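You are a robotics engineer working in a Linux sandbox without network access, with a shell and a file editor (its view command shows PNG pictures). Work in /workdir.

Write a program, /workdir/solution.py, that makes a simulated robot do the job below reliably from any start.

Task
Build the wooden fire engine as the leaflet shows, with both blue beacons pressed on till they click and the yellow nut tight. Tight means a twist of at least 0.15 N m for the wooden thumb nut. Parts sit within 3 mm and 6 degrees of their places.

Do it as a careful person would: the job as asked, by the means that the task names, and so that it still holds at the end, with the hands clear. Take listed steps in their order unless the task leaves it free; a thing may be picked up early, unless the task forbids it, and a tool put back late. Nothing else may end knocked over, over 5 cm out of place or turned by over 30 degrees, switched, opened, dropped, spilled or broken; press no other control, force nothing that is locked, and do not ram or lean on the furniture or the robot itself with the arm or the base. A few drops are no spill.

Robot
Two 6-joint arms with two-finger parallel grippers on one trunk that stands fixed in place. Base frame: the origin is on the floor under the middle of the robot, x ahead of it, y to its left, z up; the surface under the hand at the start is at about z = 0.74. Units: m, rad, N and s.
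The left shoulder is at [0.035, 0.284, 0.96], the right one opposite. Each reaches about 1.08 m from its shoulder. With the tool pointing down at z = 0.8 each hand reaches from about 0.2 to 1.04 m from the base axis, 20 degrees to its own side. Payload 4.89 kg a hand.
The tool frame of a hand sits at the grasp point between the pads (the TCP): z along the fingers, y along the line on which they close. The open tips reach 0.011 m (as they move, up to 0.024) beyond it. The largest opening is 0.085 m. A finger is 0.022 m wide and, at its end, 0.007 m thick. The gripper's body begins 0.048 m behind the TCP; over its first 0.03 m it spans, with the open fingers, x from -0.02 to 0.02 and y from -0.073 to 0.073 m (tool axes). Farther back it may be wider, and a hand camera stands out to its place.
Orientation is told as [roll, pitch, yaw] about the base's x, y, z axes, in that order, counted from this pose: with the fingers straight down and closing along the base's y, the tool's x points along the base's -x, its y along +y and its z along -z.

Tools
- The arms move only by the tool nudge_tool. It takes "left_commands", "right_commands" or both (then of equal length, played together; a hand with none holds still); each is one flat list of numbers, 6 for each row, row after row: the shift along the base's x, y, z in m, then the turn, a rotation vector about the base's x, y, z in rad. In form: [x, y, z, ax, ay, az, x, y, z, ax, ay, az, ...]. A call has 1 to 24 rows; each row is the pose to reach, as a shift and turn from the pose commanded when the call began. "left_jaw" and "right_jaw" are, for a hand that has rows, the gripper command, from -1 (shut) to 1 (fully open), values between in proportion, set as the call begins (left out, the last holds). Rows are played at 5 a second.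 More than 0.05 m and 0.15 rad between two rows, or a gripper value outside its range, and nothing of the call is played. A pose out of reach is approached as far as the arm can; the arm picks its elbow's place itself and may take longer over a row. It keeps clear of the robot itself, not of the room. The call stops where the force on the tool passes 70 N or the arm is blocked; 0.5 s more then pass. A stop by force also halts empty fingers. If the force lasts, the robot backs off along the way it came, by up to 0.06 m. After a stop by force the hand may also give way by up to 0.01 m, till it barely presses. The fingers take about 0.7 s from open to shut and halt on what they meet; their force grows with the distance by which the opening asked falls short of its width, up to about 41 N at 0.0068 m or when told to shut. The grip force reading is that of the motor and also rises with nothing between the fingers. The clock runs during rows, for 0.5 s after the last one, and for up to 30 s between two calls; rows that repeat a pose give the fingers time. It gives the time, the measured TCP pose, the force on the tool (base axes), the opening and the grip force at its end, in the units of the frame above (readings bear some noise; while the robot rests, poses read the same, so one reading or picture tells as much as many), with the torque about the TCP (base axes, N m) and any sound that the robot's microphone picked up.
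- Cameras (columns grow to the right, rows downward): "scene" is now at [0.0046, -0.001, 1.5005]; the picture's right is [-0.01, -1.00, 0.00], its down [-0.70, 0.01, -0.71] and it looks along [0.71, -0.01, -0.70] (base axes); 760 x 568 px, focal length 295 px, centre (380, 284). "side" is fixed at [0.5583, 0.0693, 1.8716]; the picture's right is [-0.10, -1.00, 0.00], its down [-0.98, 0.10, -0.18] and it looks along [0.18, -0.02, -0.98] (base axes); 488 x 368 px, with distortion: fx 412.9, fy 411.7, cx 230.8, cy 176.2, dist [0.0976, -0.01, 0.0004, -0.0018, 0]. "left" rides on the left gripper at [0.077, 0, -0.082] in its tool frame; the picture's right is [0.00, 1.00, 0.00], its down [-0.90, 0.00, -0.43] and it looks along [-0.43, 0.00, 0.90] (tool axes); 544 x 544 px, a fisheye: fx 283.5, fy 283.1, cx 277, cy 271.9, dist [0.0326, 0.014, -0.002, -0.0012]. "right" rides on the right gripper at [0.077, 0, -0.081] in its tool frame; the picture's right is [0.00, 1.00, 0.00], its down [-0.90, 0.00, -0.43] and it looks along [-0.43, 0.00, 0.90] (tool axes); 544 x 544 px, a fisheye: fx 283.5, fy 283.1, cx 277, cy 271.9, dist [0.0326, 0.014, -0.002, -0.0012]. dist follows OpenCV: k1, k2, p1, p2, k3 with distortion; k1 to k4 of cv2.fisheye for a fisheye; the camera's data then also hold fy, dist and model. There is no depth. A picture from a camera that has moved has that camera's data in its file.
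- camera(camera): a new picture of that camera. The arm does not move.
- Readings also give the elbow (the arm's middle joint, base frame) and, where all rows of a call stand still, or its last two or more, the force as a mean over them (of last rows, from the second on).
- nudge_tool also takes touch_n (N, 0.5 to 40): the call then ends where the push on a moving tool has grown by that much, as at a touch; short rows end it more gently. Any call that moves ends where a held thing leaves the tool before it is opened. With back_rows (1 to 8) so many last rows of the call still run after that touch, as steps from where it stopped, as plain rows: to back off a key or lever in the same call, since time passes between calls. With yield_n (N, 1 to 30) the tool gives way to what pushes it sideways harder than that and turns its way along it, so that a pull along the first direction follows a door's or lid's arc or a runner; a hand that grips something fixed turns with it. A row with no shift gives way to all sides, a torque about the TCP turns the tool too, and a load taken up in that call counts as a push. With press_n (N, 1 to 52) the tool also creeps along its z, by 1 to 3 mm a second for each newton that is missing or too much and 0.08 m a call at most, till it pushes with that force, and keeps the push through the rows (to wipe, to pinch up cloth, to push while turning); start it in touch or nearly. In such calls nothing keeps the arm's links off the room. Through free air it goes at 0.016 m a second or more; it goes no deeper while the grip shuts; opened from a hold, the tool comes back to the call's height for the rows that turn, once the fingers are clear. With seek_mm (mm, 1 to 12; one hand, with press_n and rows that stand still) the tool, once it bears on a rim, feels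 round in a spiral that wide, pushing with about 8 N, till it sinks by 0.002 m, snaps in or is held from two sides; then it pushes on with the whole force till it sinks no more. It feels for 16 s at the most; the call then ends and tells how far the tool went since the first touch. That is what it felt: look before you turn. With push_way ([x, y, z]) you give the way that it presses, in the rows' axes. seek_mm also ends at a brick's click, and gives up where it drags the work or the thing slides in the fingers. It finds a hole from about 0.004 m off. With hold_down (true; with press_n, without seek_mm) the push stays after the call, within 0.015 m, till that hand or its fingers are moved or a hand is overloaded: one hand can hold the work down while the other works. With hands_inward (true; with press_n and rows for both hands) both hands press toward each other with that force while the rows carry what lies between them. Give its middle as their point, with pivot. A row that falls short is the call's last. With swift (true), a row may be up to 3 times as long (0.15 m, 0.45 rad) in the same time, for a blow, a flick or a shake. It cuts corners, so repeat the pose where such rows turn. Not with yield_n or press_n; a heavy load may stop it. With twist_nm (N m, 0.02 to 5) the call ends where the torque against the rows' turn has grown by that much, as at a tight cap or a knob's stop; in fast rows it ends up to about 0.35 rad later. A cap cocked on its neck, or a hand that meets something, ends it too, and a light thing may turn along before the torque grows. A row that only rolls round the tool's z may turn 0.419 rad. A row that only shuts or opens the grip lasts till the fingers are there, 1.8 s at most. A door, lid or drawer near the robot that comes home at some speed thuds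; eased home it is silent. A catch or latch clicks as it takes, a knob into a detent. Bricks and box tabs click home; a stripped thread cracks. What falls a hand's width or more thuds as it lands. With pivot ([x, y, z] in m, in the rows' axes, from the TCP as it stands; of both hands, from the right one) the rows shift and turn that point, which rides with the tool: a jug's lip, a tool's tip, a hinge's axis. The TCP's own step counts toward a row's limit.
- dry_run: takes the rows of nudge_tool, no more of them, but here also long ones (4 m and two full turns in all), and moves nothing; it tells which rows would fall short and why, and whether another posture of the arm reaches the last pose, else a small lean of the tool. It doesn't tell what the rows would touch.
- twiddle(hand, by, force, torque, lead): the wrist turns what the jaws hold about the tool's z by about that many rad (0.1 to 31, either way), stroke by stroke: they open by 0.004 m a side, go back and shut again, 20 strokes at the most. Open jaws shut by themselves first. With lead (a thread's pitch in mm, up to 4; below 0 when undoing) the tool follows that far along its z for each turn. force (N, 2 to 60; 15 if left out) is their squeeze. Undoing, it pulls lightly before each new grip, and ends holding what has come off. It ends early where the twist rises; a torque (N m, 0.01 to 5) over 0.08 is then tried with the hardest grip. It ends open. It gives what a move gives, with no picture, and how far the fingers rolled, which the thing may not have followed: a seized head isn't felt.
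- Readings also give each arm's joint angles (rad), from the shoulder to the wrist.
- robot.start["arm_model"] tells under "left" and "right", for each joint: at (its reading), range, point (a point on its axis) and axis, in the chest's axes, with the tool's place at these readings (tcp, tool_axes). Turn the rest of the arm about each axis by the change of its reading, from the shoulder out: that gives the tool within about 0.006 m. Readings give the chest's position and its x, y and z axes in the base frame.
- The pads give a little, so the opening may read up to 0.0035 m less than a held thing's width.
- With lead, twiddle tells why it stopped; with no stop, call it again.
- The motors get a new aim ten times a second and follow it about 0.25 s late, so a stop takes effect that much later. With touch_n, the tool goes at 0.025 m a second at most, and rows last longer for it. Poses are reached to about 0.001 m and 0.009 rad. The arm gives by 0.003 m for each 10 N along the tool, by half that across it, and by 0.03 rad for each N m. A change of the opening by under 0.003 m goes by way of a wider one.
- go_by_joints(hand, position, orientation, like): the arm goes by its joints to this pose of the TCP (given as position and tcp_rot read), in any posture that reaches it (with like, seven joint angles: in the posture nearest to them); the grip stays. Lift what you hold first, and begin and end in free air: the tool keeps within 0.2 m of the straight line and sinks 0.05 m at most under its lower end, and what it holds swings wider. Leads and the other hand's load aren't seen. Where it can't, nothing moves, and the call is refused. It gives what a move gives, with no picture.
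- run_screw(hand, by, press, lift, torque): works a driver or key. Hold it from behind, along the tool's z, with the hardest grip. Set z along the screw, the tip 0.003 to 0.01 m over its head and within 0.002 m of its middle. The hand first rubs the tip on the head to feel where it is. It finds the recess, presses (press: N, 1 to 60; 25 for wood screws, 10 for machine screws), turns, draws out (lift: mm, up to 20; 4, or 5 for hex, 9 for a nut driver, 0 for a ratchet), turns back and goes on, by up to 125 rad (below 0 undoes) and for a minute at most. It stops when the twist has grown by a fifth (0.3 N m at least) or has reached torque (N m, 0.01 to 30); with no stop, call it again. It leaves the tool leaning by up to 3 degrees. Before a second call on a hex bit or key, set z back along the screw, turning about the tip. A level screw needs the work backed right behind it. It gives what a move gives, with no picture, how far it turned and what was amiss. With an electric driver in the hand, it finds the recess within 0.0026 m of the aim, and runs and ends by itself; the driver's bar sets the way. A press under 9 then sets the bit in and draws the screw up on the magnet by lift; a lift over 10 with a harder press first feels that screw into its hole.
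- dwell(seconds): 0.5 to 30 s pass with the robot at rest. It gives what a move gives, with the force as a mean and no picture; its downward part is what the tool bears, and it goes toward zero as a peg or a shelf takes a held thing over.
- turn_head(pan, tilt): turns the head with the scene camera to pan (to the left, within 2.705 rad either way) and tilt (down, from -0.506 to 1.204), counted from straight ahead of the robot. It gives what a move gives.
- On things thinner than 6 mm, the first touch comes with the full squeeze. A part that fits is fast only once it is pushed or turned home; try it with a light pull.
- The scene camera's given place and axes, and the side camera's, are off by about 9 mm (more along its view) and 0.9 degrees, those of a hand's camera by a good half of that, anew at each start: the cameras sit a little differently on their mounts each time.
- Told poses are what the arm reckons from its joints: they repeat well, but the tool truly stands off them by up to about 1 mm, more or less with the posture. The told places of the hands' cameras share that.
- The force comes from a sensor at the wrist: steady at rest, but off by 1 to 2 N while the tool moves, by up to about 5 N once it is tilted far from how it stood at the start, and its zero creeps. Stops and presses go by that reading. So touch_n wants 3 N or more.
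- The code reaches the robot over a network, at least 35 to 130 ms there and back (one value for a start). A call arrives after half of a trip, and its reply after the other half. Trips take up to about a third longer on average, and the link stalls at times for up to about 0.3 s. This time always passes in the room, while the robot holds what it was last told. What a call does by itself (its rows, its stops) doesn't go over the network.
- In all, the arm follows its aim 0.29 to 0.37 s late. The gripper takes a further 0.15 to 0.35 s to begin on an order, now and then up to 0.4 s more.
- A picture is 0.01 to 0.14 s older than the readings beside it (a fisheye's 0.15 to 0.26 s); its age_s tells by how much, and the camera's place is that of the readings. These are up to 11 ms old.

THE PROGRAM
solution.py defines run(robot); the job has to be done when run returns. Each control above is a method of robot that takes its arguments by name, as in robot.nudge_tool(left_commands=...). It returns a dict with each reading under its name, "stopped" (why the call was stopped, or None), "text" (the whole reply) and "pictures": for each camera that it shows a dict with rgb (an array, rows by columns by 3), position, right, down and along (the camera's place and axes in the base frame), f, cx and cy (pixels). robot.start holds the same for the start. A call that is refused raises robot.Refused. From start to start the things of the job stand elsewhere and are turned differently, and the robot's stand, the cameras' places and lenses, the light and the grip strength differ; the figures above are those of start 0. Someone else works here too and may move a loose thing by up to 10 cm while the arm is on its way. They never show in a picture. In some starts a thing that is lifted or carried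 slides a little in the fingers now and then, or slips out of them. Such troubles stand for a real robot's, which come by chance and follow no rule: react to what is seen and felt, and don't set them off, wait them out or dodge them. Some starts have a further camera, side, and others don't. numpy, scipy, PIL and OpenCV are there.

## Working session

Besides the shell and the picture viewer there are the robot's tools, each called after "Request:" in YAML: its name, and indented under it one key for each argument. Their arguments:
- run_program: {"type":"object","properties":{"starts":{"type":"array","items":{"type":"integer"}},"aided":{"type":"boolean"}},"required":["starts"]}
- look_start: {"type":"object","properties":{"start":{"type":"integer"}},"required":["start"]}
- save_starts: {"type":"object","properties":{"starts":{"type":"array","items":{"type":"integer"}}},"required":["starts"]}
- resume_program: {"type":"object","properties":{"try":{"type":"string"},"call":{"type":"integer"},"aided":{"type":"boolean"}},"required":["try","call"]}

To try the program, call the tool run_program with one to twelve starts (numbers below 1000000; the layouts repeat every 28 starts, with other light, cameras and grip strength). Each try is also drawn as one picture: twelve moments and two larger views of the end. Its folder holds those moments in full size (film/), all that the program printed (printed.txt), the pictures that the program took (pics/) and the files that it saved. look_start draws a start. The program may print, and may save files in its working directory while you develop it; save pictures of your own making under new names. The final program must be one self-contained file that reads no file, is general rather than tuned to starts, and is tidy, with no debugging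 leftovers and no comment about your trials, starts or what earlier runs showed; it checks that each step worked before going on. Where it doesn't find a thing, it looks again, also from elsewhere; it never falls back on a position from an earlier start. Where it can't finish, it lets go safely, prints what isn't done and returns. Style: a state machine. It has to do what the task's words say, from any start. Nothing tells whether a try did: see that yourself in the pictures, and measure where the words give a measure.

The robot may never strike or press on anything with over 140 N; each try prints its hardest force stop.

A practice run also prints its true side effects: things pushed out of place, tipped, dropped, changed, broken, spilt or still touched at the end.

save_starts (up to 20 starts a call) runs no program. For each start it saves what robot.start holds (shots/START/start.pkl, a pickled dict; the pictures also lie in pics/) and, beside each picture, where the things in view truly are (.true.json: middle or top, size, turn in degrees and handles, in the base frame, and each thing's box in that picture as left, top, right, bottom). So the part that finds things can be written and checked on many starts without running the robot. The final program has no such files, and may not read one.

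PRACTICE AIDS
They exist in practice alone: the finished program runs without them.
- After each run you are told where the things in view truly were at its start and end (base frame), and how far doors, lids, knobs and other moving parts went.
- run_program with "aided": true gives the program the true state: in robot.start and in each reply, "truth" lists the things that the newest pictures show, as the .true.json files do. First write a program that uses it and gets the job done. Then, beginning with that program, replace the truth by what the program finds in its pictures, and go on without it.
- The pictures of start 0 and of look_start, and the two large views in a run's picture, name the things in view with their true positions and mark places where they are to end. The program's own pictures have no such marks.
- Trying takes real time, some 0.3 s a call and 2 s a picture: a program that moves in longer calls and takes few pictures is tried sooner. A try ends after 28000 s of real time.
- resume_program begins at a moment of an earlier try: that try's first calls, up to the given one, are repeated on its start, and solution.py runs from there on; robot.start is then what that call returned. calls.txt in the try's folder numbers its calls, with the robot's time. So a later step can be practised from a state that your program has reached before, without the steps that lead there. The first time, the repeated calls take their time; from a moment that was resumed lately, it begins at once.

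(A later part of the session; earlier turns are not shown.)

```bash
cd /workdir; cat src/f_rig.py; cat dev/harness.py
```

```text
# ------------------------------------------------------------------------------------------------- the robot

class Rig:
    """The robot's controls and readings, in terms of poses."""

    def __init__(self, robot):
        self.robot, self.state = robot, robot.start
        self.sounds = ""
        self.told_mounts = {}
        for hand in HANDS:
            picture = robot.start["pictures"].get(hand) or robot.camera(camera=hand)["pictures"][hand]
            axes = rotation(rotvec(np.c_[picture["right"], picture["down"], picture["along"]]))
            self.told_mounts[hand] = self.tool(hand).inverse() @ Pose(picture["position"], axes)
        self.mounts = dict(self.told_mounts)

    def tool(self, hand):
        turn = Rotation.from_euler("xyz", self.state[hand + "_tcp_rot"]).as_matrix()
        return Pose(self.state[hand + "_position"], turn @ DOWN)

    def width(self, hand):
        return self.state[hand + "_width"]

    def force(self, hand):
        return np.array(self.state.get(hand + "_mean force", self.state[hand + "_contact_force"]))

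    def torque(self, hand):
        return np.array(self.state[hand + "_ft_torque"])

    def play(self, hand, poses, width=None, **options):
        """Runs through the tool poses, and returns why it stopped short or None."""
        if width is not None:
            options[hand + "_jaw"] = float(np.clip(2 * width / WIDEST - 1, -1, 1))
        for k in range(0, len(poses), 24):
            rows = np.array([self.tool(hand).step_to(pose) for pose in poses[k:k + 24]])
            rows[:, :3] = rows[:, :3].round(3)  # the arm takes its aim in whole mm
            self.state = self.robot.nudge_tool(**{hand + "_commands": rows.ravel().tolist()}, **options)
            self.sounds += str(self.state.get("heard") or "")
            if self.state["stopped"]:
                break
        return self.state["stopped"]

    def look(self, hand):
        picture = self.robot.camera(camera=hand)["pictures"][hand]
        return View(picture, hand, self.tool(hand), self.width(hand), self.mounts)


# ---- development harness
import pickle, time, os, sys
np.set_printoptions(precision=2, suppress=True, linewidth=200)
SHAPES = {s.name: s for s in (*(st.shape for st in STEPS), CHASSIS, LEAFLET, CARTON)}
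SPY = None


class Spy:
    """Counts and logs the calls."""
    def __init__(self, robot, n=0):
        self.r, self.n, self.start, self.Refused, self.truth = robot, n, robot.start, robot.Refused, robot.start.get('truth')
        self.f = open('log.txt', 'w'); self.pics = 0
        global SPY; SPY = self
    def __getattr__(self, name):
        def call(**kw):
            r = getattr(self.r, name)(**kw); self.n += 1
            if r.get('truth'): self.truth = r['truth']
            if name == 'camera':
                self.pics += 1; log('#%d camera %s' % (self.n, kw['camera'])); return r
            hs = [h for h in HANDS if h + '_commands' in kw or kw.get('hand') == h] or HANDS
            extra = {k: v for k, v in r.items() if not k.startswith(('left', 'right', 'chest', 'head', 'stopped')) and k not in ('text', 'clock', 'truth', 'pictures', 'stopped')}
            for h in hs:
                log('#%d %.1f %s rows%d' % (self.n, r['clock'], h[0], len(kw.get(h + '_commands', [])) // 6), {k: (round(v, 3) if isinstance(v, float) else v) for k, v in kw.items() if 'commands' not in k} or '',
                    r[h + '_position'], r[h + '_tcp_rot'], 'M' if h + '_mean force' in r else 'F', r.get(h + '_mean force', r[h + '_contact_force']), 'T', r[h + '_ft_torque'], 'w', r[h + '_width'], r[h + '_gripper_force'], (r['stopped'] or '')[:75], extra or '')
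            return r
        return call


def log(*a):
    if SPY: print(*a, file=SPY.f, flush=True)
    elif os.environ.get('V'): print(*a)


class Pk(pickle.Pickler):
    def persistent_id(self, o):
        if isinstance(o, Shape): return ('s', o.name)
        if isinstance(o, Spy): return ('r', '')
        if isinstance(o, State): return ('e', o.name)
        if isinstance(o, type) and globals().get(o.__name__) is o and o.__module__ == Pose.__module__: return ('c', o.__name__)


class Up(pickle.Unpickler):
    def persistent_load(self, k):
        if k[0] == 'e': return State[k[1]]
        return (SHAPES.get(k[1]) or engine_shape(int(k[1].split()[2]))) if k[0] == 's' else globals().get('SPY') if k[0] == 'r' else globals()[k[1]]


def dump(o, f):
    with open(f, 'wb') as g: Pk(g).dump(o)


def undump(f):
    return Up(open(f, 'rb')).load()


def keep(view, tag, thing, others):
    import copy
    v = copy.copy(view); v.rgb = cv2.imencode('.png', view.rgb)[1]
    os.makedirs('views', exist_ok=True)
    dump((v, thing, others), 'views/%03d_%s_%s.pkl' % (SPY.n, tag, thing.shape.name.split()[-1]))



TRUE = {'fire engine chassis':CHASSIS,'cab block':CAB,'cab wall':WALL,'cab roof':ROOF,'firefighter figure':FIGURE,'water tank block':TANK,'locker block':LOCKER,'deck board':DECK,'ladder rest':REST,'turntable ring':RING,'toy ladder':LADDER,'hose reel':REEL,'blue beacon':BEACON,'wooden thumb nut':NUT}
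BRIEF = []


def trace_state(b, state):
    log('==', state.name, 'step', b.world.built + 1, 'cpu %.0f' % time.process_time())
    os.makedirs('at', exist_ok=True)
    b.resume, st = state, b.rig.state
    b.rig.state = {k: v for k, v in st.items() if k != 'pictures'}
    dump(b, 'at/%d.pkl' % SPY.n); b.rig.state = st


def report_survey(b):
    log('missing', [s.name for s in b.world.missing(b.load)], [(t.shape.name, t.pose.p * 1000, round(np.degrees(t.pose.yaw))) for t in b.world.things()])
    if len(b.world.fixtures) < 2: BRIEF.append('fixtures%s' % [t.shape.name for t in b.world.fixtures])
    if b.world.missing(b.load): BRIEF.append('missing%s' % [s.name for s in b.world.missing(b.load)])


def report_job(b):
    j = b.job
    log('JOB', j.thing.shape.name, j.hand, 'seat' if b.seating else 'spot', 'cost %.1f' % j.cost, 'lean/cant', np.degrees(np.arcsin((j.source @ j.grasp.tool).R[2, :2])), 'tool', j.grasp.tool.p * 1000, 'open', j.opening, 'slide', j.slide * 1000, 'goal', j.goal.p)
    if not b.seating: BRIEF.append('>' + j.thing.shape.name.split()[-1])


def report_lower(b):
    BRIEF.append('%d:%.0f' % (b.world.built + 1, b.height() * 1000))


def report_check(b, views):
    w = b.world; t = Thing(b.step.shape, w.engine.pose @ b.seat); p = t.pose
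    e = Thing(engine_shape(w.built), w.engine.pose.raised(-0.002))
    fit(views, t, [e], stiffness((3, 3, 1), (.5, .5, 3)))
    log('  seen', p.step_to(t.pose) * 1000, np.round(agreement(views, t, [e]), 2))
    keep(views[0], 'built', t, w.things())
    if SPY.truth: log([(x['name'], x['centre'], x['yaw'], x['tilt'], x['foot_top_z']) for x in SPY.truth if np.linalg.norm(x['centre'] - t.middle) < .012 or 'chassis' in x['name']])


def resumed(robot, run, n):
    Spy(robot, n); b = undump('/workdir/runs/%s/at/%d.pkl' % (run, n)); b.rig.state = robot.start
    return b


def run(robot):
    b = resumed(robot, *RESUME) if RESUME else Builder(Spy(robot))
    try: b.run()
    finally: print(' '.join(BRIEF), 'cpu %.0f' % time.process_time())


RESUME = None
```

```bash
cd /workdir; cat src/g_builder.py
```

```text
# ----------------------------------------------------------------------------------------- the state machine

State = enum.Enum("State", "SURVEY SEARCH CHOOSE APPROACH GRASP CARRY ALIGN LOWER TIGHTEN RELEASE CHECK "
                           "SET_DOWN RECOVER INSPECT FINISH")

# For the left hand: the TCP's place, its lean away from the robot and its yaw. The right hand mirrors them.
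SWEEP = (((0.76, 0.52, 1.0), 0, 0), ((0.78, 0.30, 0.99), 0, 1.1), ((0.80, 0.10, 1.0), 0, -0.2),
         ((0.86, 0.24, 0.99), 0, -1.57), ((0.88, 0.08, 1.0), 0.3, -2.9), ((0.96, 0.32, 1.0), 0.35, -2.8),
         ((0.97, 0.56, 1.0), 0.35, -2.6))
CLOSE_UPS = (((-0.01, 0.12, 0.18), 0.3, -3.0), ((0, 0.1, 0.18), 0.3, -1.57), ((-0.02, 0.1, 0.18), 0.2, 0))
PARKED = (0.5, 0.5, 1.08)

PUSH, SIDE_PUSH, CLICK_PUSH = 1.3, 0.8, 10.0  # N: a part rests on something; it is off centre; a beacon's limit
FEELERS = [0 * UP] * 2 + [spin(k * 2 * np.pi / 5)[:, 1] * 2.2 * MM for k in range(5)]  # offsets to try in turn
MOST_SETBACKS = 8  # for one step


class PartLost(Exception):
    """The part has left the fingers."""


class Builder:
    """Each state has a method of its name that does its work, checks the outcome and returns the next state."""

    def __init__(self, robot):
        self.rig, self.world = Rig(robot), World()
        self.hand = HANDS[1]     # the hand at work; the other one is parked
        self.job = None          # the transfer under way
        self.seating = False     # whether it ends on the engine
        self.held = None         # the part's pose in the tool frame while it is held
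        self.seat = None         # the pose on the engine that it is bound for
        self.misses = 0          # how often it has missed its dowel since it was picked up
        self.doubts = []         # places where something isn't as believed
        self.searched = False    # whether the surroundings have just been looked over
        self.setbacks = Counter()

    def run(self):
        state = State.SURVEY
        state = getattr(self, "resume", state)  # DEV
        while state:
            trace_state(self, state)  # DEV
            try:
                state = getattr(self, state.name.lower())()
            except PartLost:
                state = State.RECOVER

    @property
    def step(self):
        return STEPS[self.world.built]

    @property
    def tool(self):
        return self.rig.tool(self.hand)

    @property
    def load(self):
        return self.job.thing if self.held else None

    @property
    def body(self):
        """All that rides with the tool."""
        return laden(self.job.grasp.width, self.load.shape, self.held) if self.held else gripper_solids(WIDEST)

    def setback(self, what, state):
        """Notes that something went wrong; goes on to the state unless that has happened too often."""
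        print(f"step {self.world.built + 1}: {what}")
        log("SETBACK", what)  # DEV
        self.setbacks[self.world.built] += 1
        return state if self.setbacks[self.world.built] <= MOST_SETBACKS else State.FINISH

    # Moving

    def play(self, poses, **options):
        stopped = self.rig.play(self.hand, poses, **options)
        if self.held and self.rig.width(self.hand) < self.job.grasp.width - 4 * MM:
            raise PartLost
        return stopped

    def move(self, pose, pace=0.04, rest=2, **options):
        """Goes straight to the pose, by pace a row, and rests there for some rows."""
        return self.play(between(self.hand, self.tool, pose, pace) + [pose] * rest, **options)

    def travel(self, pose, **options):
        """Goes over everything to the pose, and tells whether it got there."""
        way = route(self.hand, self.tool, pose, self.body, self.world.space(self.load))
        return bool(way) and not self.play(way + way[-1:] * 2, **options)

    def park(self):
        pose = Pose(np.multiply(PARKED, (1, SIDE[self.hand], 1)), DOWN)
        if not self.travel(pose):
            self.move(leant_into_reach(self.hand, self.tool.raised(pose.p[2] - self.tool.p[2])), touch_n=15)
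            self.move(pose)

    def use(self, hand):
        if hand != self.hand:
            self.park()
            self.hand = hand

    def feel(self, shift):
        """Shifts the tool a little and tells the force on it at rest."""
        self.play([self.tool.shifted(shift)] * 5)
        return self.rig.force(self.hand)

    # Looking

    def look(self):
        view = self.rig.look(self.hand)
        if self.held:
            self.held = sight_load(view, self.load.shape, self.held)
            view.fingers = Solids.join([view.fingers, self.load.shape.solids.at(view.tool @ self.held)])
        return view

    def tour(self, stops, origin=0):
        """Views from the stops, with both hands unless one holds a part."""
        views = []
        for hand in [self.hand] if self.held else [self.hand, OTHER[self.hand]]:
            self.use(hand)
            side, cant = SIDE[hand], 0.4 * (stops is CLOSE_UPS)
            for place, lean, yaw in stops:
                if self.travel(Pose(origin + np.multiply(place, (1, side, 1)), tool_axes(-cant * lean * side, -lean, yaw * side))):
                    views.append(self.look())
        return views

    def look_round(self, point):
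        """Views of a place on the table from several sides."""
        if not self.held and SIDE[self.hand] * point[1] < 0:
            self.use(OTHER[self.hand])
        poses = outlooks(self.hand, np.r_[point[:2], TABLE], self.body, self.world.space(self.load))
        return [self.look() for pose in poses if self.travel(pose)]

    # States

    def survey(self):
        """Finds the chassis, calibrates the hand cameras on it and finds all else."""
        self.use(OTHER[self.hand])
        self.rig.mounts.update(self.rig.told_mounts)
        world, views = self.world, self.tour(SWEEP)
        chassis = find_large(Plan(views, [], cell=5 * MM), engine_shape(0), 3)
        if chassis is None:
            return self.setback("the chassis isn't to be seen", State.SURVEY)
        views += self.tour(CLOSE_UPS, chassis.pose.p)
        calibrate(views, chassis)
        ratings = [rate([view], chassis, []) for view in views if plainly_shown(view, chassis, [])]
        log("chassis", np.round(ratings, 2))  # DEV
        if len(ratings) < 4 or np.percentile(ratings, 15) < DOUBTFUL:
            return self.setback("the pictures of the chassis don't agree", State.SURVEY)
        world.engine = chassis
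        world.find_fixtures(views)
        world.loose = find_parts(views, world.missing(), world.things())
        adjust(views, [chassis, *world.loose], (4, 2.5, 2))
        world.mark_table()
        report_survey(self)  # DEV
        return State.SEARCH if world.missing() else State.CHOOSE

    def search(self):
        """Brings the beliefs up to date: round a doubtful place, else all over the table."""
        world = self.world
        place = self.doubts.pop() if self.doubts else None
        views = self.tour(SWEEP) if place is None else self.look_round(place)
        area = WORK_AREA if place is None else place[:2] + [[-0.22], [0.22]]
        engine_found = world.update(views, area, self.load)
        self.searched = True
        report_survey(self)  # DEV
        if self.doubts or (place is not None and (world.missing(self.load) or not engine_found)):
            return State.SEARCH
        if not engine_found:
            return self.setback("the engine isn't to be seen", State.SEARCH)
        return State.CARRY if self.held else State.CHOOSE

    def choose(self):
        """Plans the next transfer."""
        if self.world.built == len(STEPS):
            return State.INSPECT
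        if all(thing.shape is not self.step.shape for thing in self.world.loose):
            return self.setback(f"the {self.step.shape.name} isn't to be seen", State.SEARCH)
        self.job, self.seating = self.world.next_job()
        if self.job is None:
            self.doubts += [thing.middle for thing in self.world.loose if thing.shape is self.step.shape]
            return self.setback(f"no hand gets at the {self.step.shape.name}", State.SEARCH)
        report_job(self)  # DEV
        return State.APPROACH

    def approach(self):
        """Goes over the part and makes sure that it and its neighbours still lie as believed."""
        world, job, part = self.world, self.job, self.job.thing
        self.use(job.hand)
        part.pose = job.source
        if not self.travel((part.pose @ job.grasp.tool).raised(part.height + 0.025), width=job.opening):
            return self.setback(f"no way to the {part.shape.name}", State.SEARCH)
        views = [self.look()]
        keep(views[0], "hover", part, world.things(part))  # DEV
        near = [thing for thing in (world.engine, *world.loose)
                if thing is not part and thing.solids.gap(part.middle[None], 0.15) < 0.15]
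        moved = [] if self.searched else world.gone(views, near)
        if not world.track(views, part) and not self.searched:
            moved = [part]
        self.searched = False
        if moved:
            self.doubts.append(moved[0].middle)
            return self.setback(f"the {moved[0].shape.name} isn't where it was", State.SEARCH)
        shift = job.source.step_to(part.pose)
        if np.linalg.norm(shift[:3]) > 4 * MM or abs(shift[5]) > 0.1:
            return self.setback(f"the {part.shape.name} has shifted", State.CHOOSE)
        return State.GRASP

    def grasp(self):
        """Comes down round the part, shuts the fingers and lifts it."""
        job, part = self.job, self.job.thing
        pick = settled(part) @ job.grasp.tool
        over = leant_into_reach(self.hand, pick.raised(part.height + 0.015))
        self.move(over)
        self.move(pick, 0.003, touch_n=4)
        if np.linalg.norm(self.tool.p - pick.p) < 3 * MM:
            self.play([self.tool] * 5, width=0)
            if abs(self.rig.width(self.hand) - job.grasp.width) < 3 * MM:
                self.held, self.misses = squared(self.tool.inverse() @ settled(part), job.grasp.tool.inverse()), 0
                self.world.loose.remove(part)
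                if job.slide.any():
                    self.move(pick.shifted(job.slide), 0.005, 0)
                self.move(pick.shifted(job.slide).raised(0.025), 0.01, 0)
                return State.CARRY if self.seating else State.SET_DOWN
            self.play([self.tool] * 5, width=max(job.opening, self.rig.width(self.hand) + 4 * MM))
        self.move(over, 0.01)
        self.doubts.append(part.middle)
        return self.setback(f"no proper hold on the {part.shape.name}", State.SEARCH)

    def carry(self):
        """Takes the part to a place from which its dowels can be seen."""
        world, sink = self.world, self.step.entries.max()
        goal = world.goal_for(self.hand, self.job, self.held, world.seats(), sink)
        if goal:
            self.seat = world.engine.pose.inverse() @ goal
            entry = goal.raised(sink + 5 * MM) @ self.held.inverse()
            if self.travel(lookout(self.hand, entry, self.body, world.engine.pose(self.step.tips), world.engine, world.space())):
                return State.ALIGN
        return self.setback(f"the {self.load.shape.name} can't get to its seat as it is held", State.SET_DOWN)

    def align(self):
        """Sets the part just over its dowels, by sight."""
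        world, rise = self.world, self.step.entries.max() + 5 * MM
        views = [self.look()]
        keep(views[-1], "lookout", Thing(self.load.shape, self.tool @ self.held), world.things())  # DEV
        if not world.track(views, world.engine):
            self.doubts.append(world.engine.middle)
            return self.setback("the engine isn't where it was", State.SEARCH)
        if not self.travel((world.guided(views) @ self.seat).raised(rise) @ self.held.inverse()):
            return self.setback("no way to the seat", State.SET_DOWN)
        views.append(self.look())
        keep(views[-1], "entry", Thing(self.load.shape, self.tool @ self.held), world.things())  # DEV
        entry = (world.guided(views) @ self.seat.shifted(FEELERS[self.misses])).raised(rise - 2 * MM) @ self.held.inverse()
        for _ in range(3):
            self.move(entry)
            log("  entry error", self.tool.step_to(entry) * 1000)  # DEV
            if np.linalg.norm((self.tool.p - entry.p)[:2]) < 0.6 * MM:
                break
        return State.LOWER

    def height(self):
        """How high the held part is over its seat."""
        return (self.tool @ self.held).p[2] - TABLE - self.seat.p[2]

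    def lower(self):
        """Feels the part down to its seat: by single millimetres where it meets a dowel, and giving way sideways."""
        clicks = self.step.shape is BEACON
        levels = np.r_[self.step.entries, 0, -0.01]
        tare, self.rig.sounds = (self.feel(0 * UP) + self.feel(0 * UP)) / 2, ""
        for _ in range(50):
            clear = self.height() - levels[levels < self.height() + 2.5 * MM].max()
            if clear > 4 * MM:
                self.move(self.tool.raised(2 * MM - clear), 0.002, 0, touch_n=4)
            push = self.feel(-MM * UP if clear <= 4 * MM or self.rig.state["stopped"] else 0 * UP) - tare
            log("  h %.1f" % (self.height() * 1000), push)  # DEV
            for _ in range(2):
                if np.linalg.norm(push[:2]) > SIDE_PUSH:
                    push = self.feel(unit(push * (1, 1, 0)) * MM) - tare
                    log("    gave way", push)  # DEV
            limit = CLICK_PUSH if clicks and self.height() < self.step.entries[0] - 3 * MM else PUSH
            if push[2] > limit or "snap" in self.rig.sounds or self.height() < -6 * MM:
                break
        report_lower(self)  # DEV
        if self.step.shape is NUT:
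            return State.TIGHTEN
        if "snap" in self.rig.sounds if clicks else abs(self.height()) < 3 * MM:
            return State.RELEASE
        self.move(self.tool.raised(self.step.entries.max() + 6 * MM - self.height()), 0.004)
        self.misses += 1
        if self.misses < len(FEELERS):
            return State.CARRY
        return self.setback(f"the {self.load.shape.name} won't go on", State.SET_DOWN)

    def tighten(self):
        return None

    def release(self):
        """Lets go of the seated part and withdraws."""
        self.held = None
        self.play([self.tool] * 4, width=self.job.grasp.width + LET_GO)
        self.move(self.tool.raised(self.step.entries.max() + 0.012), 0.012, 0)
        self.move(leant_into_reach(self.hand, self.tool.raised(0.04)), 0.015)
        return State.CHECK

    def check(self):
        """Makes sure by sight that the part is on its seat."""
        world, views = self.world, [self.look()]
        report_check(self, views)  # DEV
        world.advance()
        if not world.track(views, world.engine):
            self.doubts.append(world.engine.middle)
            return State.SEARCH
        return State.CHOOSE

    def set_down(self):
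        """Puts the held part upright on a free stretch of the table."""
        world, part = self.world, self.load
        spots, costs = world.spots(part)
        goal = (not self.seating and world.goal_for(self.hand, self.job, self.held, [self.job.goal])
                or world.goal_for(self.hand, self.job, self.held, spots, surcharge=costs)
                or self.job.source.shifted(self.job.slide))
        tool = goal @ self.held.inverse()
        self.travel(tool.raised(0.012))
        self.move(self.tool.raised(tool.p[2] - self.tool.p[2] - 3 * MM), 0.0015, 0, touch_n=3)
        part.pose = self.tool @ self.held
        part.pose, self.held = settled(part), None
        world.loose.append(part)
        self.play([self.tool] * 4, width=self.job.grasp.width + LET_GO)
        self.move(self.tool.raised(0.035), 0.012, 0)
        return State.CHOOSE

    def recover(self):
        """After a part has slipped out of the fingers."""
        self.doubts.append(self.tool.p)
        self.held = None
        self.move(leant_into_reach(self.hand, self.tool.raised(0.03)), 0.01, width=self.job.opening)
        return self.setback(f"the {self.job.thing.shape.name} slipped out of the fingers", State.SEARCH)

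    def inspect(self):
        return State.FINISH

    def finish(self):
        """Lets go safely, clears the hands and tells what is left undone."""
        if self.held:
            self.set_down()
        self.park()
        undone = [step.shape.name for step in STEPS[self.world.built:]]
        print("Not done: " + ", ".join(undone) if undone else "The fire engine is built.")


def run(robot):
    Builder(robot).run()
```

```bash
cd /workdir; cat src/b_vision.py src/c_search.py
```

```text
# --------------------------------------------------------------------------------------------------- vision

Trace = namedtuple("Trace", "points pixels normals gain features")


class View:
    """A picture of a hand camera. mounts holds, for each hand, the camera's pose in the tool frame."""

    def __init__(self, picture, hand, tool, width, mounts):
        self.hand, self.tool, self.mounts = hand, tool, mounts
        self.focal = np.array([picture["f"], picture["fy"]])
        self.centre = np.array([picture["cx"], picture["cy"]])
        self.dist = picture["dist"]
        self.rgb = np.ascontiguousarray(picture["rgb"])
        solids = gripper_solids(width)
        self.fingers = solids.some(solids.centre[:, 2] > -0.1).at(tool)
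        self.slack = Pose()

    @property
    def camera(self):
        return self.tool @ self.mounts[self.hand] @ self.slack

    def project(self, points):
        camera = self.camera
        q = (points - camera.p) @ camera.R
        r = np.hypot(q[..., 0], q[..., 1]) + 1e-12
        angle = np.minimum(np.arctan2(r, q[..., 2]), 1.5)
        a2, k = angle * angle, self.dist
        scale = angle * (1 + a2 * (k[0] + a2 * (k[1] + a2 * (k[2] + a2 * k[3])))) / r
        return q[..., :2] * scale[..., None] * self.focal + self.centre

    def covers(self, pixels, border=6):
        rows, columns = self.rgb.shape[:2]
        u, v = pixels[..., 0], pixels[..., 1]
        in_lens = np.linalg.norm((pixels - self.centre) / self.focal, axis=-1) < 1.08
        return in_lens & (u > border) & (v > border) & (u < columns - border) & (v < rows - border)

    def blockers(self, things, margin=1.5 * MM):
        return Solids.join([self.fingers, solids_of(things)]).grown(margin)

    def trace(self, thing, blockers):
        """The thing's visible edge points; gain tells the pixels along the normal for each metre of shift."""
        eye = self.camera.p
        points, tangents, features = thing.shape.outline(thing.pose.inverse()(eye))
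        points, tangents = thing.pose(points), tangents @ thing.pose.R.T
        keep = self.covers(self.project(points)) & (np.abs((unit(eye - points) * tangents).sum(1)) < 0.97)
        keep[keep] = ~blockers.hide(points[keep], eye)
        points, tangents, features = points[keep], tangents[keep], features[keep]
        pixels, flow = self.flow(points)
        along = unit(np.einsum("nk,nkp->np", tangents, flow))
        normals = np.c_[-along[:, 1], along[:, 0]]
        return Trace(points, pixels, normals, np.einsum("nkp,np->nk", flow, normals), features)

    def flow(self, points):
        """The points' pixels, and how these move with the points."""
        pixels = self.project(points)
        return pixels, (self.project(points[:, None] + 1e-5 * np.eye(3)) - pixels[:, None]) / 1e-5

    def edge_peaks(self, trace, reach):
        """The picture's edges along each normal of a trace: their offsets (pixels) and their merits (0 to 1)."""
        steps = np.arange(-reach - 1, reach + 1.01, 0.5)
        tangents = np.c_[trace.normals[:, 1], -trace.normals[:, 0]]
        line = trace.pixels[:, None] + steps[:, None] * trace.normals[:, None]
        left, middle, right = (sample(smoothed(self), line + s * tangents[:, None], cv2.INTER_CUBIC)
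                               for s in (-1.2, 0, 1.2))
        mean = (left + middle + right) / 3
        slope = np.linalg.norm(mean[:, 2:] - mean[:, :-2], axis=2)
        before, here, after = slope[:, :-2], slope[:, 1:-1], slope[:, 2:]
        sideways = np.linalg.norm(right - left, axis=2)[:, 2:-2] / 2.4
        floor = 3.0 + 0.025 * mean[:, 2:-2].mean(2)
        merit = here ** 2 / (here ** 2 + 4 * sideways ** 2 + floor ** 2)
        merit *= (here > before) & (here >= after) & (merit > 0.15)
        merit *= np.sqrt(here / (cv2.dilate(here, np.ones((1, 13), np.uint8)) + 1e-6))
        offset = steps[2:-2] + np.clip(0.25 * (after - before) / np.maximum(2 * here - before - after, 1e-6), -0.3, 0.3)
        best = np.argsort(-merit, axis=1)[:, :4]
        return np.take_along_axis(offset, best, 1), np.take_along_axis(merit, best, 1)


def sample(image, pixels, how=cv2.INTER_LINEAR):
    """The image's values at pixels given as (row, column, 2)."""
    return cv2.remap(image, np.ascontiguousarray(pixels, np.float32), None, how, borderMode=cv2.BORDER_REPLICATE)


def smoothed(view):
    return cv2.GaussianBlur(view.rgb.astype(np.float32), (0, 0), 0.7)


def edge_field(image, blur):
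    """Two channels that tell the way (as a doubled angle) and the clearness of the edge at each pixel."""
    gx, gy = (cv2.Sobel(image, cv2.CV_32F, k, 1 - k, scale=0.125) for k in (1, 0))
    total = np.ones((1, 3), np.float32)
    xx, yy, xy = (cv2.GaussianBlur(cv2.transform(m, total), (0, 0), 0.7) for m in (gx * gx, gy * gy, gx * gy))
    energy = xx + yy
    norm = np.maximum(energy, cv2.GaussianBlur(energy, (0, 0), 1.5)) + (2.0 + 0.007 * cv2.transform(image, total)) ** 2
    return cv2.GaussianBlur(cv2.merge([(xx - yy) / norm, 2 * xy / norm]), (0, 0), blur)


def view_edges(view):
    return edge_field(smoothed(view), 1.0)


def doubled(normals):
    return np.c_[normals[:, 0] ** 2 - normals[:, 1] ** 2, 2 * normals[:, 0] * normals[:, 1]]


def slide(views, thing, others, span, step, turns=(0.0,), ways=np.eye(3)[:2], axis=UP):
    """The best pose on a grid of shifts along two ways and of turns about an axis, and its score."""
    grid = np.arange(-round(span / step), round(span / step) + 1) * step
    shifts = np.array(list(itertools.product(grid, grid))) @ ways
    blockers = [view.blockers(others) for view in views]
    best = (-1.0, thing.pose)
    for turn in turns:
        R = rotation(axis * turn)
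        trial = Thing(thing.shape, Pose(thing.middle + R @ (thing.pose.p - thing.middle), R @ thing.pose.R))
        score, count = np.zeros(len(shifts)), 20
        for view, blocker in zip(views, blockers):
            trace = view.trace(trial, blocker)
            if len(trace.points):
                some = slice(None, None, 1 + len(trace.points) // 150)
                field = sample(view_edges(view), view.project(trace.points[some] + shifts[:, None]))
                score += (field * doubled(trace.normals[some])).sum((1, 2))
                count += field.shape[1]
        if score.max() / count > best[0]:
            best = (score.max() / count, trial.pose.shifted(shifts[score.argmax()]))
    return best


def crowding(trace):
    """A low weight for the edge points that have another edge so close by that the two blur into one."""
    weight = np.ones(len(trace.points))
    i, j = cKDTree(trace.pixels).query_pairs(5.0, output_type="ndarray").T
    gap = np.abs(((trace.pixels[i] - trace.pixels[j]) * trace.normals[i]).sum(1))
    close = ((trace.features[i] != trace.features[j]) & (gap > 0.4) & (gap < 3.0)
             & (np.abs((trace.normals[i] * trace.normals[j]).sum(1)) > 0.9))
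    weight[i[close]] = weight[j[close]] = 0.15
    return weight


def lever(trace, origin):
    """How the edge points move along their normals when their body shifts, or turns about the origin."""
    return np.c_[trace.gain, np.cross(trace.points - origin, trace.gain)]


def match(offsets, merits, expected, blur):
    """For each edge point, where its edge lies in the picture and how sure that is."""
    weights = merits * np.exp(-0.5 * ((offsets - expected[:, None]) / blur) ** 2)
    total = weights.sum(1)
    return (weights * offsets).sum(1) / (total + 1e-9), total / (total + 0.25)


def stiffness(shift_mm, turn_deg, axes=np.eye(3)):
    """A prior on a pose, from its spreads along and about the given axes."""
    both = np.kron(np.eye(2), axes)
    spread = np.r_[np.ones(3) * shift_mm * MM, np.radians(np.ones(3) * turn_deg)]
    return both @ np.diag(spread ** -2.0) @ both.T


ON_TABLE = stiffness((20, 20, 0.2), (0.04, 0.04, 5))


def fit(views, thing, others, prior=ON_TABLE, reaches=(4, 2.5), anchor=None):
    """Moves the thing so that its edges fall on those in the pictures."""
    anchor = anchor or thing.pose
    blockers = [view.blockers(others) for view in views]
    for reach in reaches:
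        rows = []
        for view, blocker in zip(views, blockers):
            trace = view.trace(thing, blocker)
            if len(trace.points) > 3:
                rows.append((lever(trace, thing.pose.p), *view.edge_peaks(trace, reach), crowding(trace)))
        if not rows:
            return
        J, offsets, merits, trust = (np.concatenate(column) for column in zip(*rows))
        step, pull = np.zeros(6), prior @ thing.pose.step_to(anchor)
        for blur in np.geomspace(reach / 2, 0.6, 6):
            target, weight = match(offsets, merits, J @ step, blur)
            weighted = J.T * weight * trust
            step = np.linalg.solve(weighted @ J + prior, weighted @ target + pull)
        thing.pose = thing.pose.nudged(step)


def adjust(views, things, reaches):
    """Fits the things, the cameras' mounts and the arm's small error at each picture all together."""
    mounts = views[0].mounts
    keys = [*HANDS, *views, *things]
    slots = {key: np.arange(6) + 6 * k for k, key in enumerate(keys)}
    told, anchors = dict(mounts), [thing.pose for thing in things]
    for reach in reaches:
        priors = [(stiffness(6, 1), (told[hand].inverse() @ mounts[hand]).step_to(Pose())) for hand in HANDS]
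        priors += [(stiffness(0.25, 0.04), view.slack.step_to(Pose())) for view in views]
        priors += [(ON_TABLE, thing.pose.step_to(anchor)) for thing, anchor in zip(things, anchors)]
        rows = []
        for view, thing in itertools.product(views, things):
            if np.linalg.norm(thing.pose.p - view.camera.p) > 0.5:
                continue
            trace = view.trace(thing, view.blockers([t for t in things if t is not thing], 2.5 * MM))
            if len(trace.points) > 10:
                seen = -lever(trace, view.camera.p) @ np.kron(np.eye(2), view.camera.R)
                rows.append((np.r_[slots[view.hand], slots[view], slots[thing]],
                             np.c_[seen, seen, lever(trace, thing.pose.p)], *view.edge_peaks(trace, reach),
                             crowding(trace)))
        step = np.zeros(6 * len(keys))
        for blur in np.geomspace(reach / 2, 0.6, 5):
            A = block_diag(*(prior for prior, _ in priors))
            b = np.concatenate([prior @ way for prior, way in priors])
            for slot, J, offsets, merits, trust in rows:
                target, weight = match(offsets, merits, J @ step[slot], blur)
                weighted = J.T * weight * trust
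                A[np.ix_(slot, slot)] += weighted @ J
                b[slot] += weighted @ target
            step = np.linalg.solve(A, b)
        for hand in HANDS:
            mounts[hand] = mounts[hand] @ Pose().nudged(step[slots[hand]])
        for view in views:
            view.slack = view.slack @ Pose().nudged(step[slots[view]])
        for thing in things:
            thing.pose = thing.pose.nudged(step[slots[thing]])


def calibrate(views, chassis):
    """Finds the cameras' mounts from where each picture shows the roughly known chassis."""
    mounts = views[0].mounts
    rows = []
    for view in views:
        if len(view.trace(chassis, view.blockers([])).points) < 200:
            continue
        score, pose = slide([view], chassis, [], 0.024, 0.002, np.radians([-4, -2, 0, 2, 4]))
        seen = Thing(CHASSIS, pose)
        fit([view], seen, [], stiffness(6, (0.7, 0.7, 3)), (6, 4, 2.5))
        trace = view.trace(seen, view.blockers([]))
        if score > 0.2 and len(trace.points) > 100:
            J = np.zeros((len(trace.points), 18))
            k = 6 * HANDS.index(view.hand)
            J[:, k:k + 6] = -lever(trace, view.camera.p) @ np.kron(np.eye(2), view.camera.R)
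            J[:, 12:] = lever(trace, seen.pose.p)
            rows.append((J, J[:, 12:] @ chassis.pose.step_to(seen.pose)))
    weights, step = np.ones(len(rows)), np.zeros(18)
    for _ in range(12 if rows else 0):
        A = block_diag(stiffness(3, 0.3), stiffness(3, 0.3), 30 * ON_TABLE)
        step = np.linalg.solve(A + sum(w * J.T @ J for w, (J, _) in zip(weights, rows)),
                               sum(w * J.T @ d for w, (J, d) in zip(weights, rows)))
        weights = np.array([1 / (1 + np.mean((J @ step - d) ** 2)) for J, d in rows])
    for k, hand in enumerate(HANDS):
        mounts[hand] = mounts[hand] @ Pose().nudged(step[6 * k:6 * k + 6])
    chassis.pose = chassis.pose.nudged(step[12:] * (1, 1, 0, 0, 0, 1))
    adjust(views, [chassis], (4, 2.5))


# ------------------------------------------------------------------------------------------- finding things

WORK_AREA = np.array([[0.48, -0.78], [1.30, 0.78]])


def level_grid(area, cell, z):
    x, y = np.meshgrid(np.arange(*area[:, 0], cell), np.arange(*area[:, 1], cell), indexing="ij")
    return np.stack([x, y, np.full_like(x, z)], -1)


def colour_maps(view):
    """For each of COLOURS, how well each pixel fits it. The table serves as the grey card."""
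    rgb = smoothed(view)
    floor = level_grid(np.array([[0.62, -0.5], [1.02, 0.5]]), 0.01, TABLE).reshape(-1, 3)
    floor = floor[view.covers(view.project(floor))]
    floor = floor[~view.blockers([], 3 * MM).hide(floor, view.camera.p)]
    floor = floor[np.argsort(np.linalg.norm(floor - view.camera.p, axis=1))[:1500]]
    card = sample(rgb, view.project(floor)[None])[0] if len(floor) > 50 else rgb[100:300:8, 100:450:8].reshape(-1, 3)
    tint = np.median((card + 1) / (card.mean(1, keepdims=True) + 1), 0)
    r, g, b = cv2.split(np.log(rgb / tint + 10))
    light = rgb.mean(2) / (np.percentile(card.mean(1), 60) + 1)
    warm, golden = r - g, g - b
    red = ramp(warm - golden, 0.12, 0.3) * ramp(warm, 0.1, 0.2)
    yellow = ramp(golden - warm, 0.25, 0.4)
    wood = ramp(golden, 0.08, 0.16) * (1 - red) * (1 - yellow)
    blue = ramp(-warm - golden, 0.18, 0.35)
    plain = (1 - red) * (1 - ramp(golden, 0.1, 0.2))
    maps = (red, wood, yellow, blue, plain * (1 - blue) * ramp(light, 0.6, 1.1),
            plain * (1 - blue) * ramp(light, 0.2, 0.4), plain * ramp(light, 0.85, 0.55))
    return [(255 * m).astype(np.uint8) for m in maps]


def nearest_views(views, thing, count=4):
    """The views that show the thing best."""
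    probes = thing.pose(thing.shape.edges[::15, :3])

    def merit(view):
        shown = view.covers(view.project(probes)) & ~view.blockers([]).hide(probes, view.camera.p)
        return shown.mean() / np.linalg.norm(view.camera.p - thing.middle)
    return sorted(views, key=merit, reverse=True)[:count]


def plainly_shown(view, thing, others):
    """Whether the view is near enough and open enough to tell if the thing is there."""
    if np.linalg.norm(view.camera.p - thing.middle) > 0.36:
        return False
    whole = len(thing.shape.outline(thing.pose.inverse()(view.camera.p))[0])
    return len(view.trace(thing, view.blockers(others, 3 * MM)).points) > min(0.6 * whole, 200)


def agreement(views, thing, others):
    """The shares of the thing's edges and of its colours that the pictures bear out."""
    edges, colours = [np.zeros(10)], [np.full(2, 0.5)]
    shape, pose = thing.shape, thing.pose
    points, normals = pose(shape.skin[:, :3]), shape.skin[:, 3:6] @ pose.R.T
    paints = shape.skin[:, 6].astype(int)
    paints[(paints == COLOURS.index("white")) & (normals[:, 2] < 0.5)] = COLOURS.index("grey")
    for view in views:
        blockers, eye = view.blockers(others), view.camera.p
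        trace = view.trace(thing, blockers)
        if len(trace.points):
            offsets, merits = view.edge_peaks(trace, 2.5)
            found = (ramp(merits, 0.1, 0.5) * np.exp(-0.5 * (offsets / 1.1) ** 2)).max(1)
            edges.append(found[(crowding(trace) > 0.5) | (np.arange(len(found)) % 4 == 0)])
        pixels = view.project(points)
        shown = view.covers(pixels) & ((unit(eye - points) * normals).sum(1) > 0.3)
        shown[shown] = ~Solids.join([blockers, thing.solids.grown(-0.3 * MM)]).hide(points[shown], eye)
        for paint in np.unique(paints[shown]):
            colours.append(sample(colour_maps(view)[paint], pixels[None, shown & (paints == paint)])[0] / 255)
    return np.concatenate(edges).mean(), np.concatenate(colours).mean()


def rate(views, thing, others):
    """How sure it is, from 0 to 1, that the thing is where it is believed to be."""
    edges, colours = agreement(views, thing, others)
    return edges * ramp(colours, 0.2, 0.85)


def open_pixels(view, things):
    """A mask of the pixels that show neither the gripper nor any of the things."""
    rows, columns = view.rgb.shape[:2]
    mask = view.covers(np.stack(np.meshgrid(np.arange(columns), np.arange(rows)), -1)).astype(np.uint8)
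    solids = Solids.join([view.fingers.grown(3 * MM), solids_of(things).grown(2 * MM)])
    lattice = np.array(list(itertools.product((-1, 0, 1), repeat=3)))
    for centre, axes, half in zip(solids.centre, solids.axes, solids.half):
        cuts = np.ceil(half / 0.03).astype(int)
        for piece in itertools.product(*(np.arange(1 - n, n, 2) for n in cuts)):
            pixels = view.project(centre + (lattice + piece) * half / cuts @ axes.T)
            cv2.fillConvexPoly(mask, cv2.convexHull(pixels.round().astype(np.int32)), 0)
    return mask.astype(np.float32)


class Plan:
    """Maps of level planes over the table, merged from several views. What lies at a plane's height comes out
    sharp in its map; all else is smeared."""

    def __init__(self, views, known, area=WORK_AREA, cell=2 * MM):
        self.views, self.area, self.cell = views, area, cell
        self.masks = [open_pixels(view, known) for view in views]
        self.levels = {}

    def level(self, height):
        """The edge field and the colour maps at a height over the table."""
        key = int(round(height / 0.005))
        if key not in self.levels:
            grid = level_grid(self.area, self.cell, TABLE + key * 0.005)
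            merged = np.zeros(grid.shape[:2] + (2 + len(COLOURS),), np.float32)
            total = np.full(grid.shape[:2], 0.03, np.float32)
            for view, mask in zip(self.views, self.masks):
                eye = view.camera.p
                low, high = ((eye[:2] + [[-0.42], [0.42]] - self.area[0]) / self.cell).astype(int).clip(0)
                part = np.s_[low[0]:high[0], low[1]:high[1]]
                if min(grid[part].shape[:2]) < 4:
                    continue
                pixels = view.project(grid[part]).astype(np.float32)
                steep = unit(eye - grid[part])[..., 2].astype(np.float32)
                weight = cv2.erode(sample(mask, pixels), None) * ramp(steep, 0.5, 1.0) ** 2
                layers = [sample(m, pixels) / np.float32(255) for m in colour_maps(view)]
                merged[part] += weight[..., None] * np.dstack([edge_field(sample(smoothed(view), pixels), 0.6), *layers])
                total[part] += weight
            self.levels[key] = merged / total[..., None]
        return self.levels[key][..., :2], self.levels[key][..., 2:]

    def candidates(self, shape, rest, count):
        """The likeliest poses of a shape that lies on the table in a given way, from its outline seen from above."""
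        points, tangents, _ = shape.outline(rest.inverse()(UP * 0.6))
        points, tangents = rest(points), tangents @ rest.R.T
        height = np.median(points[:, 2])
        level = np.abs(points[:, 2] - height) < 0.012
        skin = shape.skin[shape.skin[:, 3:6] @ rest.R[2] > 0.3]
        edges, colours = self.level(height)
        edges = cv2.split(np.ascontiguousarray(edges))
        spread = rest(skin[:, :3])[:, :2].std(0).mean()
        colour = cv2.GaussianBlur(colours[..., np.bincount(skin[:, 6].astype(int)).argmax()].copy(), (0, 0),
                                  0.7 * spread / self.cell)
        radius = np.linalg.norm(points[:, :2], axis=1).max()
        reach = int(radius / self.cell) + 2
        turns = shape.turns if rest is UPRIGHT else 1
        period = 2 * np.pi / max(turns, 1)
        yaws = np.linspace(0, period, int(period * radius / (2 * self.cell)) + 1 if turns else 1, endpoint=False)
        best, best_yaw = np.zeros_like(colour), np.zeros_like(colour)
        for yaw in yaws:
            cells = ((points[level] @ spin(yaw).T)[:, :2] / self.cell).round().astype(int) + reach
            kernel = np.zeros((2 * reach + 1, 2 * reach + 1, 2), np.float32)
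            np.add.at(kernel, tuple(cells.T), doubled((tangents[level] @ spin(yaw).T)[:, :2] * (1, -1)) / len(cells))
            score = sum(cv2.filter2D(e, -1, k) for e, k in zip(edges, cv2.split(kernel)))
            best_yaw[score > best] = yaw
            best = np.maximum(best, score)
        best *= ramp(colour, 0.1, 0.5)
        poses = []
        while len(poses) < count and best.max() > 0.04:
            i, j = np.unravel_index(best.argmax(), best.shape)
            poses.append(Pose([*(self.area[0] + np.array([i, j]) * self.cell), TABLE], spin(best_yaw[i, j])) @ rest)
            cv2.circle(best, (int(j), int(i)), int(max(0.012, radius / 3 - 0.02) / self.cell), 0, -1)
        return poses


def about_turn(thing):
    """The thing's pose after half a turn on the spot."""
    middle = thing.middle
    return Pose(middle, spin(np.pi)) @ Pose(-middle) @ thing.pose


def overlap(one, two):
    if np.linalg.norm(one.middle - two.middle) > (np.linalg.norm(one.shape.size) + np.linalg.norm(two.shape.size)) / 2:
        return False
    return any(a.solids.distances(np.vstack([b.pose(b.shape.skin[:, :3]), b.solids.centre])).min() < -2.5 * MM
               for a, b in ((one, two), (two, one)))


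def find_large(plan, shape, tries):
    """A large thing, to within a centimetre or so even where the views aren't calibrated yet."""
    best = (0.2, None)
    for pose in plan.candidates(shape, UPRIGHT, tries):
        for trial in (Thing(shape, pose), Thing(shape, about_turn(Thing(shape, pose)))):
            fits = [slide([view], trial, [], 0.026, 0.002, np.radians([-4, -2, 0, 2, 4]))
                    for view in nearest_views(plan.views, trial, 2)]
            score = np.mean([score for score, _ in fits])
            if score > best[0]:
                best = (score, Thing(shape, fits[0][1]))
    find_large.score = best[0]  # DEV
    return best[1]


SURE = 0.42      # the least rating at which a thing counts as found
DOUBTFUL = 0.25  # under this rating a thing counts as gone from where it was


def find_parts(views, wanted, known, area=WORK_AREA, fallen=False):
    """As many of the wanted shapes as the views show beside the known things."""
    plan = Plan(views, known, area)
    trials = []
    for shape in dict.fromkeys(wanted):
        for rest in rests(shape) if fallen else [UPRIGHT]:
            for pose in plan.candidates(shape, rest, 4 + wanted.count(shape)):
                one_way = shape.turns == 1 or rest is not UPRIGHT
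                for start in (pose, about_turn(Thing(shape, pose)))[:1 + one_way]:
                    thing = Thing(shape, start)
                    near = nearest_views(views, thing)
                    fit(near, thing, known)
                    trials.append((rate(near, thing, known), thing))
    found, wanted = [], list(wanted)
    for rating, thing in sorted(trials, key=lambda trial: -trial[0]):
        thing.rating = rating  # DEV
        if rating > SURE and thing.shape in wanted and not any(overlap(thing, other) for other in known + found):
            wanted.remove(thing.shape)
            found.append(thing)
    find_parts.trials = trials  # DEV
    return found




def sight_load(view, shape, held):
    """The pose of a held part in the tool frame. It may have slid or swivelled between the pads since held."""
    kept, slid = Thing(shape, view.tool @ held), Thing(shape, view.tool @ held)
    closing = view.tool.R[:, 1]
    level = unit(np.cross(closing, UP))
    axes = np.c_[level, closing, np.cross(level, closing)]
    fit([view], kept, [], stiffness((0.3, 0.3, 0.05), (0.03, 0.08, 0.03), axes))
    slid.pose = slide([view], slid, [], 0.012, 0.001, np.radians(np.arange(-24, 25, 3)), axes.T[::2], closing)[1]
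    fit([view], slid, [], stiffness((3, 0.3, 3), (0.1, 3, 0.1), axes), (4, 2.5, 2))
    scores = [agreement([view], thing, [])[0] for thing in (kept, slid)]
    log("  in hand", np.round(scores, 2), *[held.step_to(view.tool.inverse() @ t.pose) * 1000 for t in (kept, slid)])  # DEV
    return view.tool.inverse() @ (slid if scores[1] > scores[0] + 0.1 else kept).pose
```

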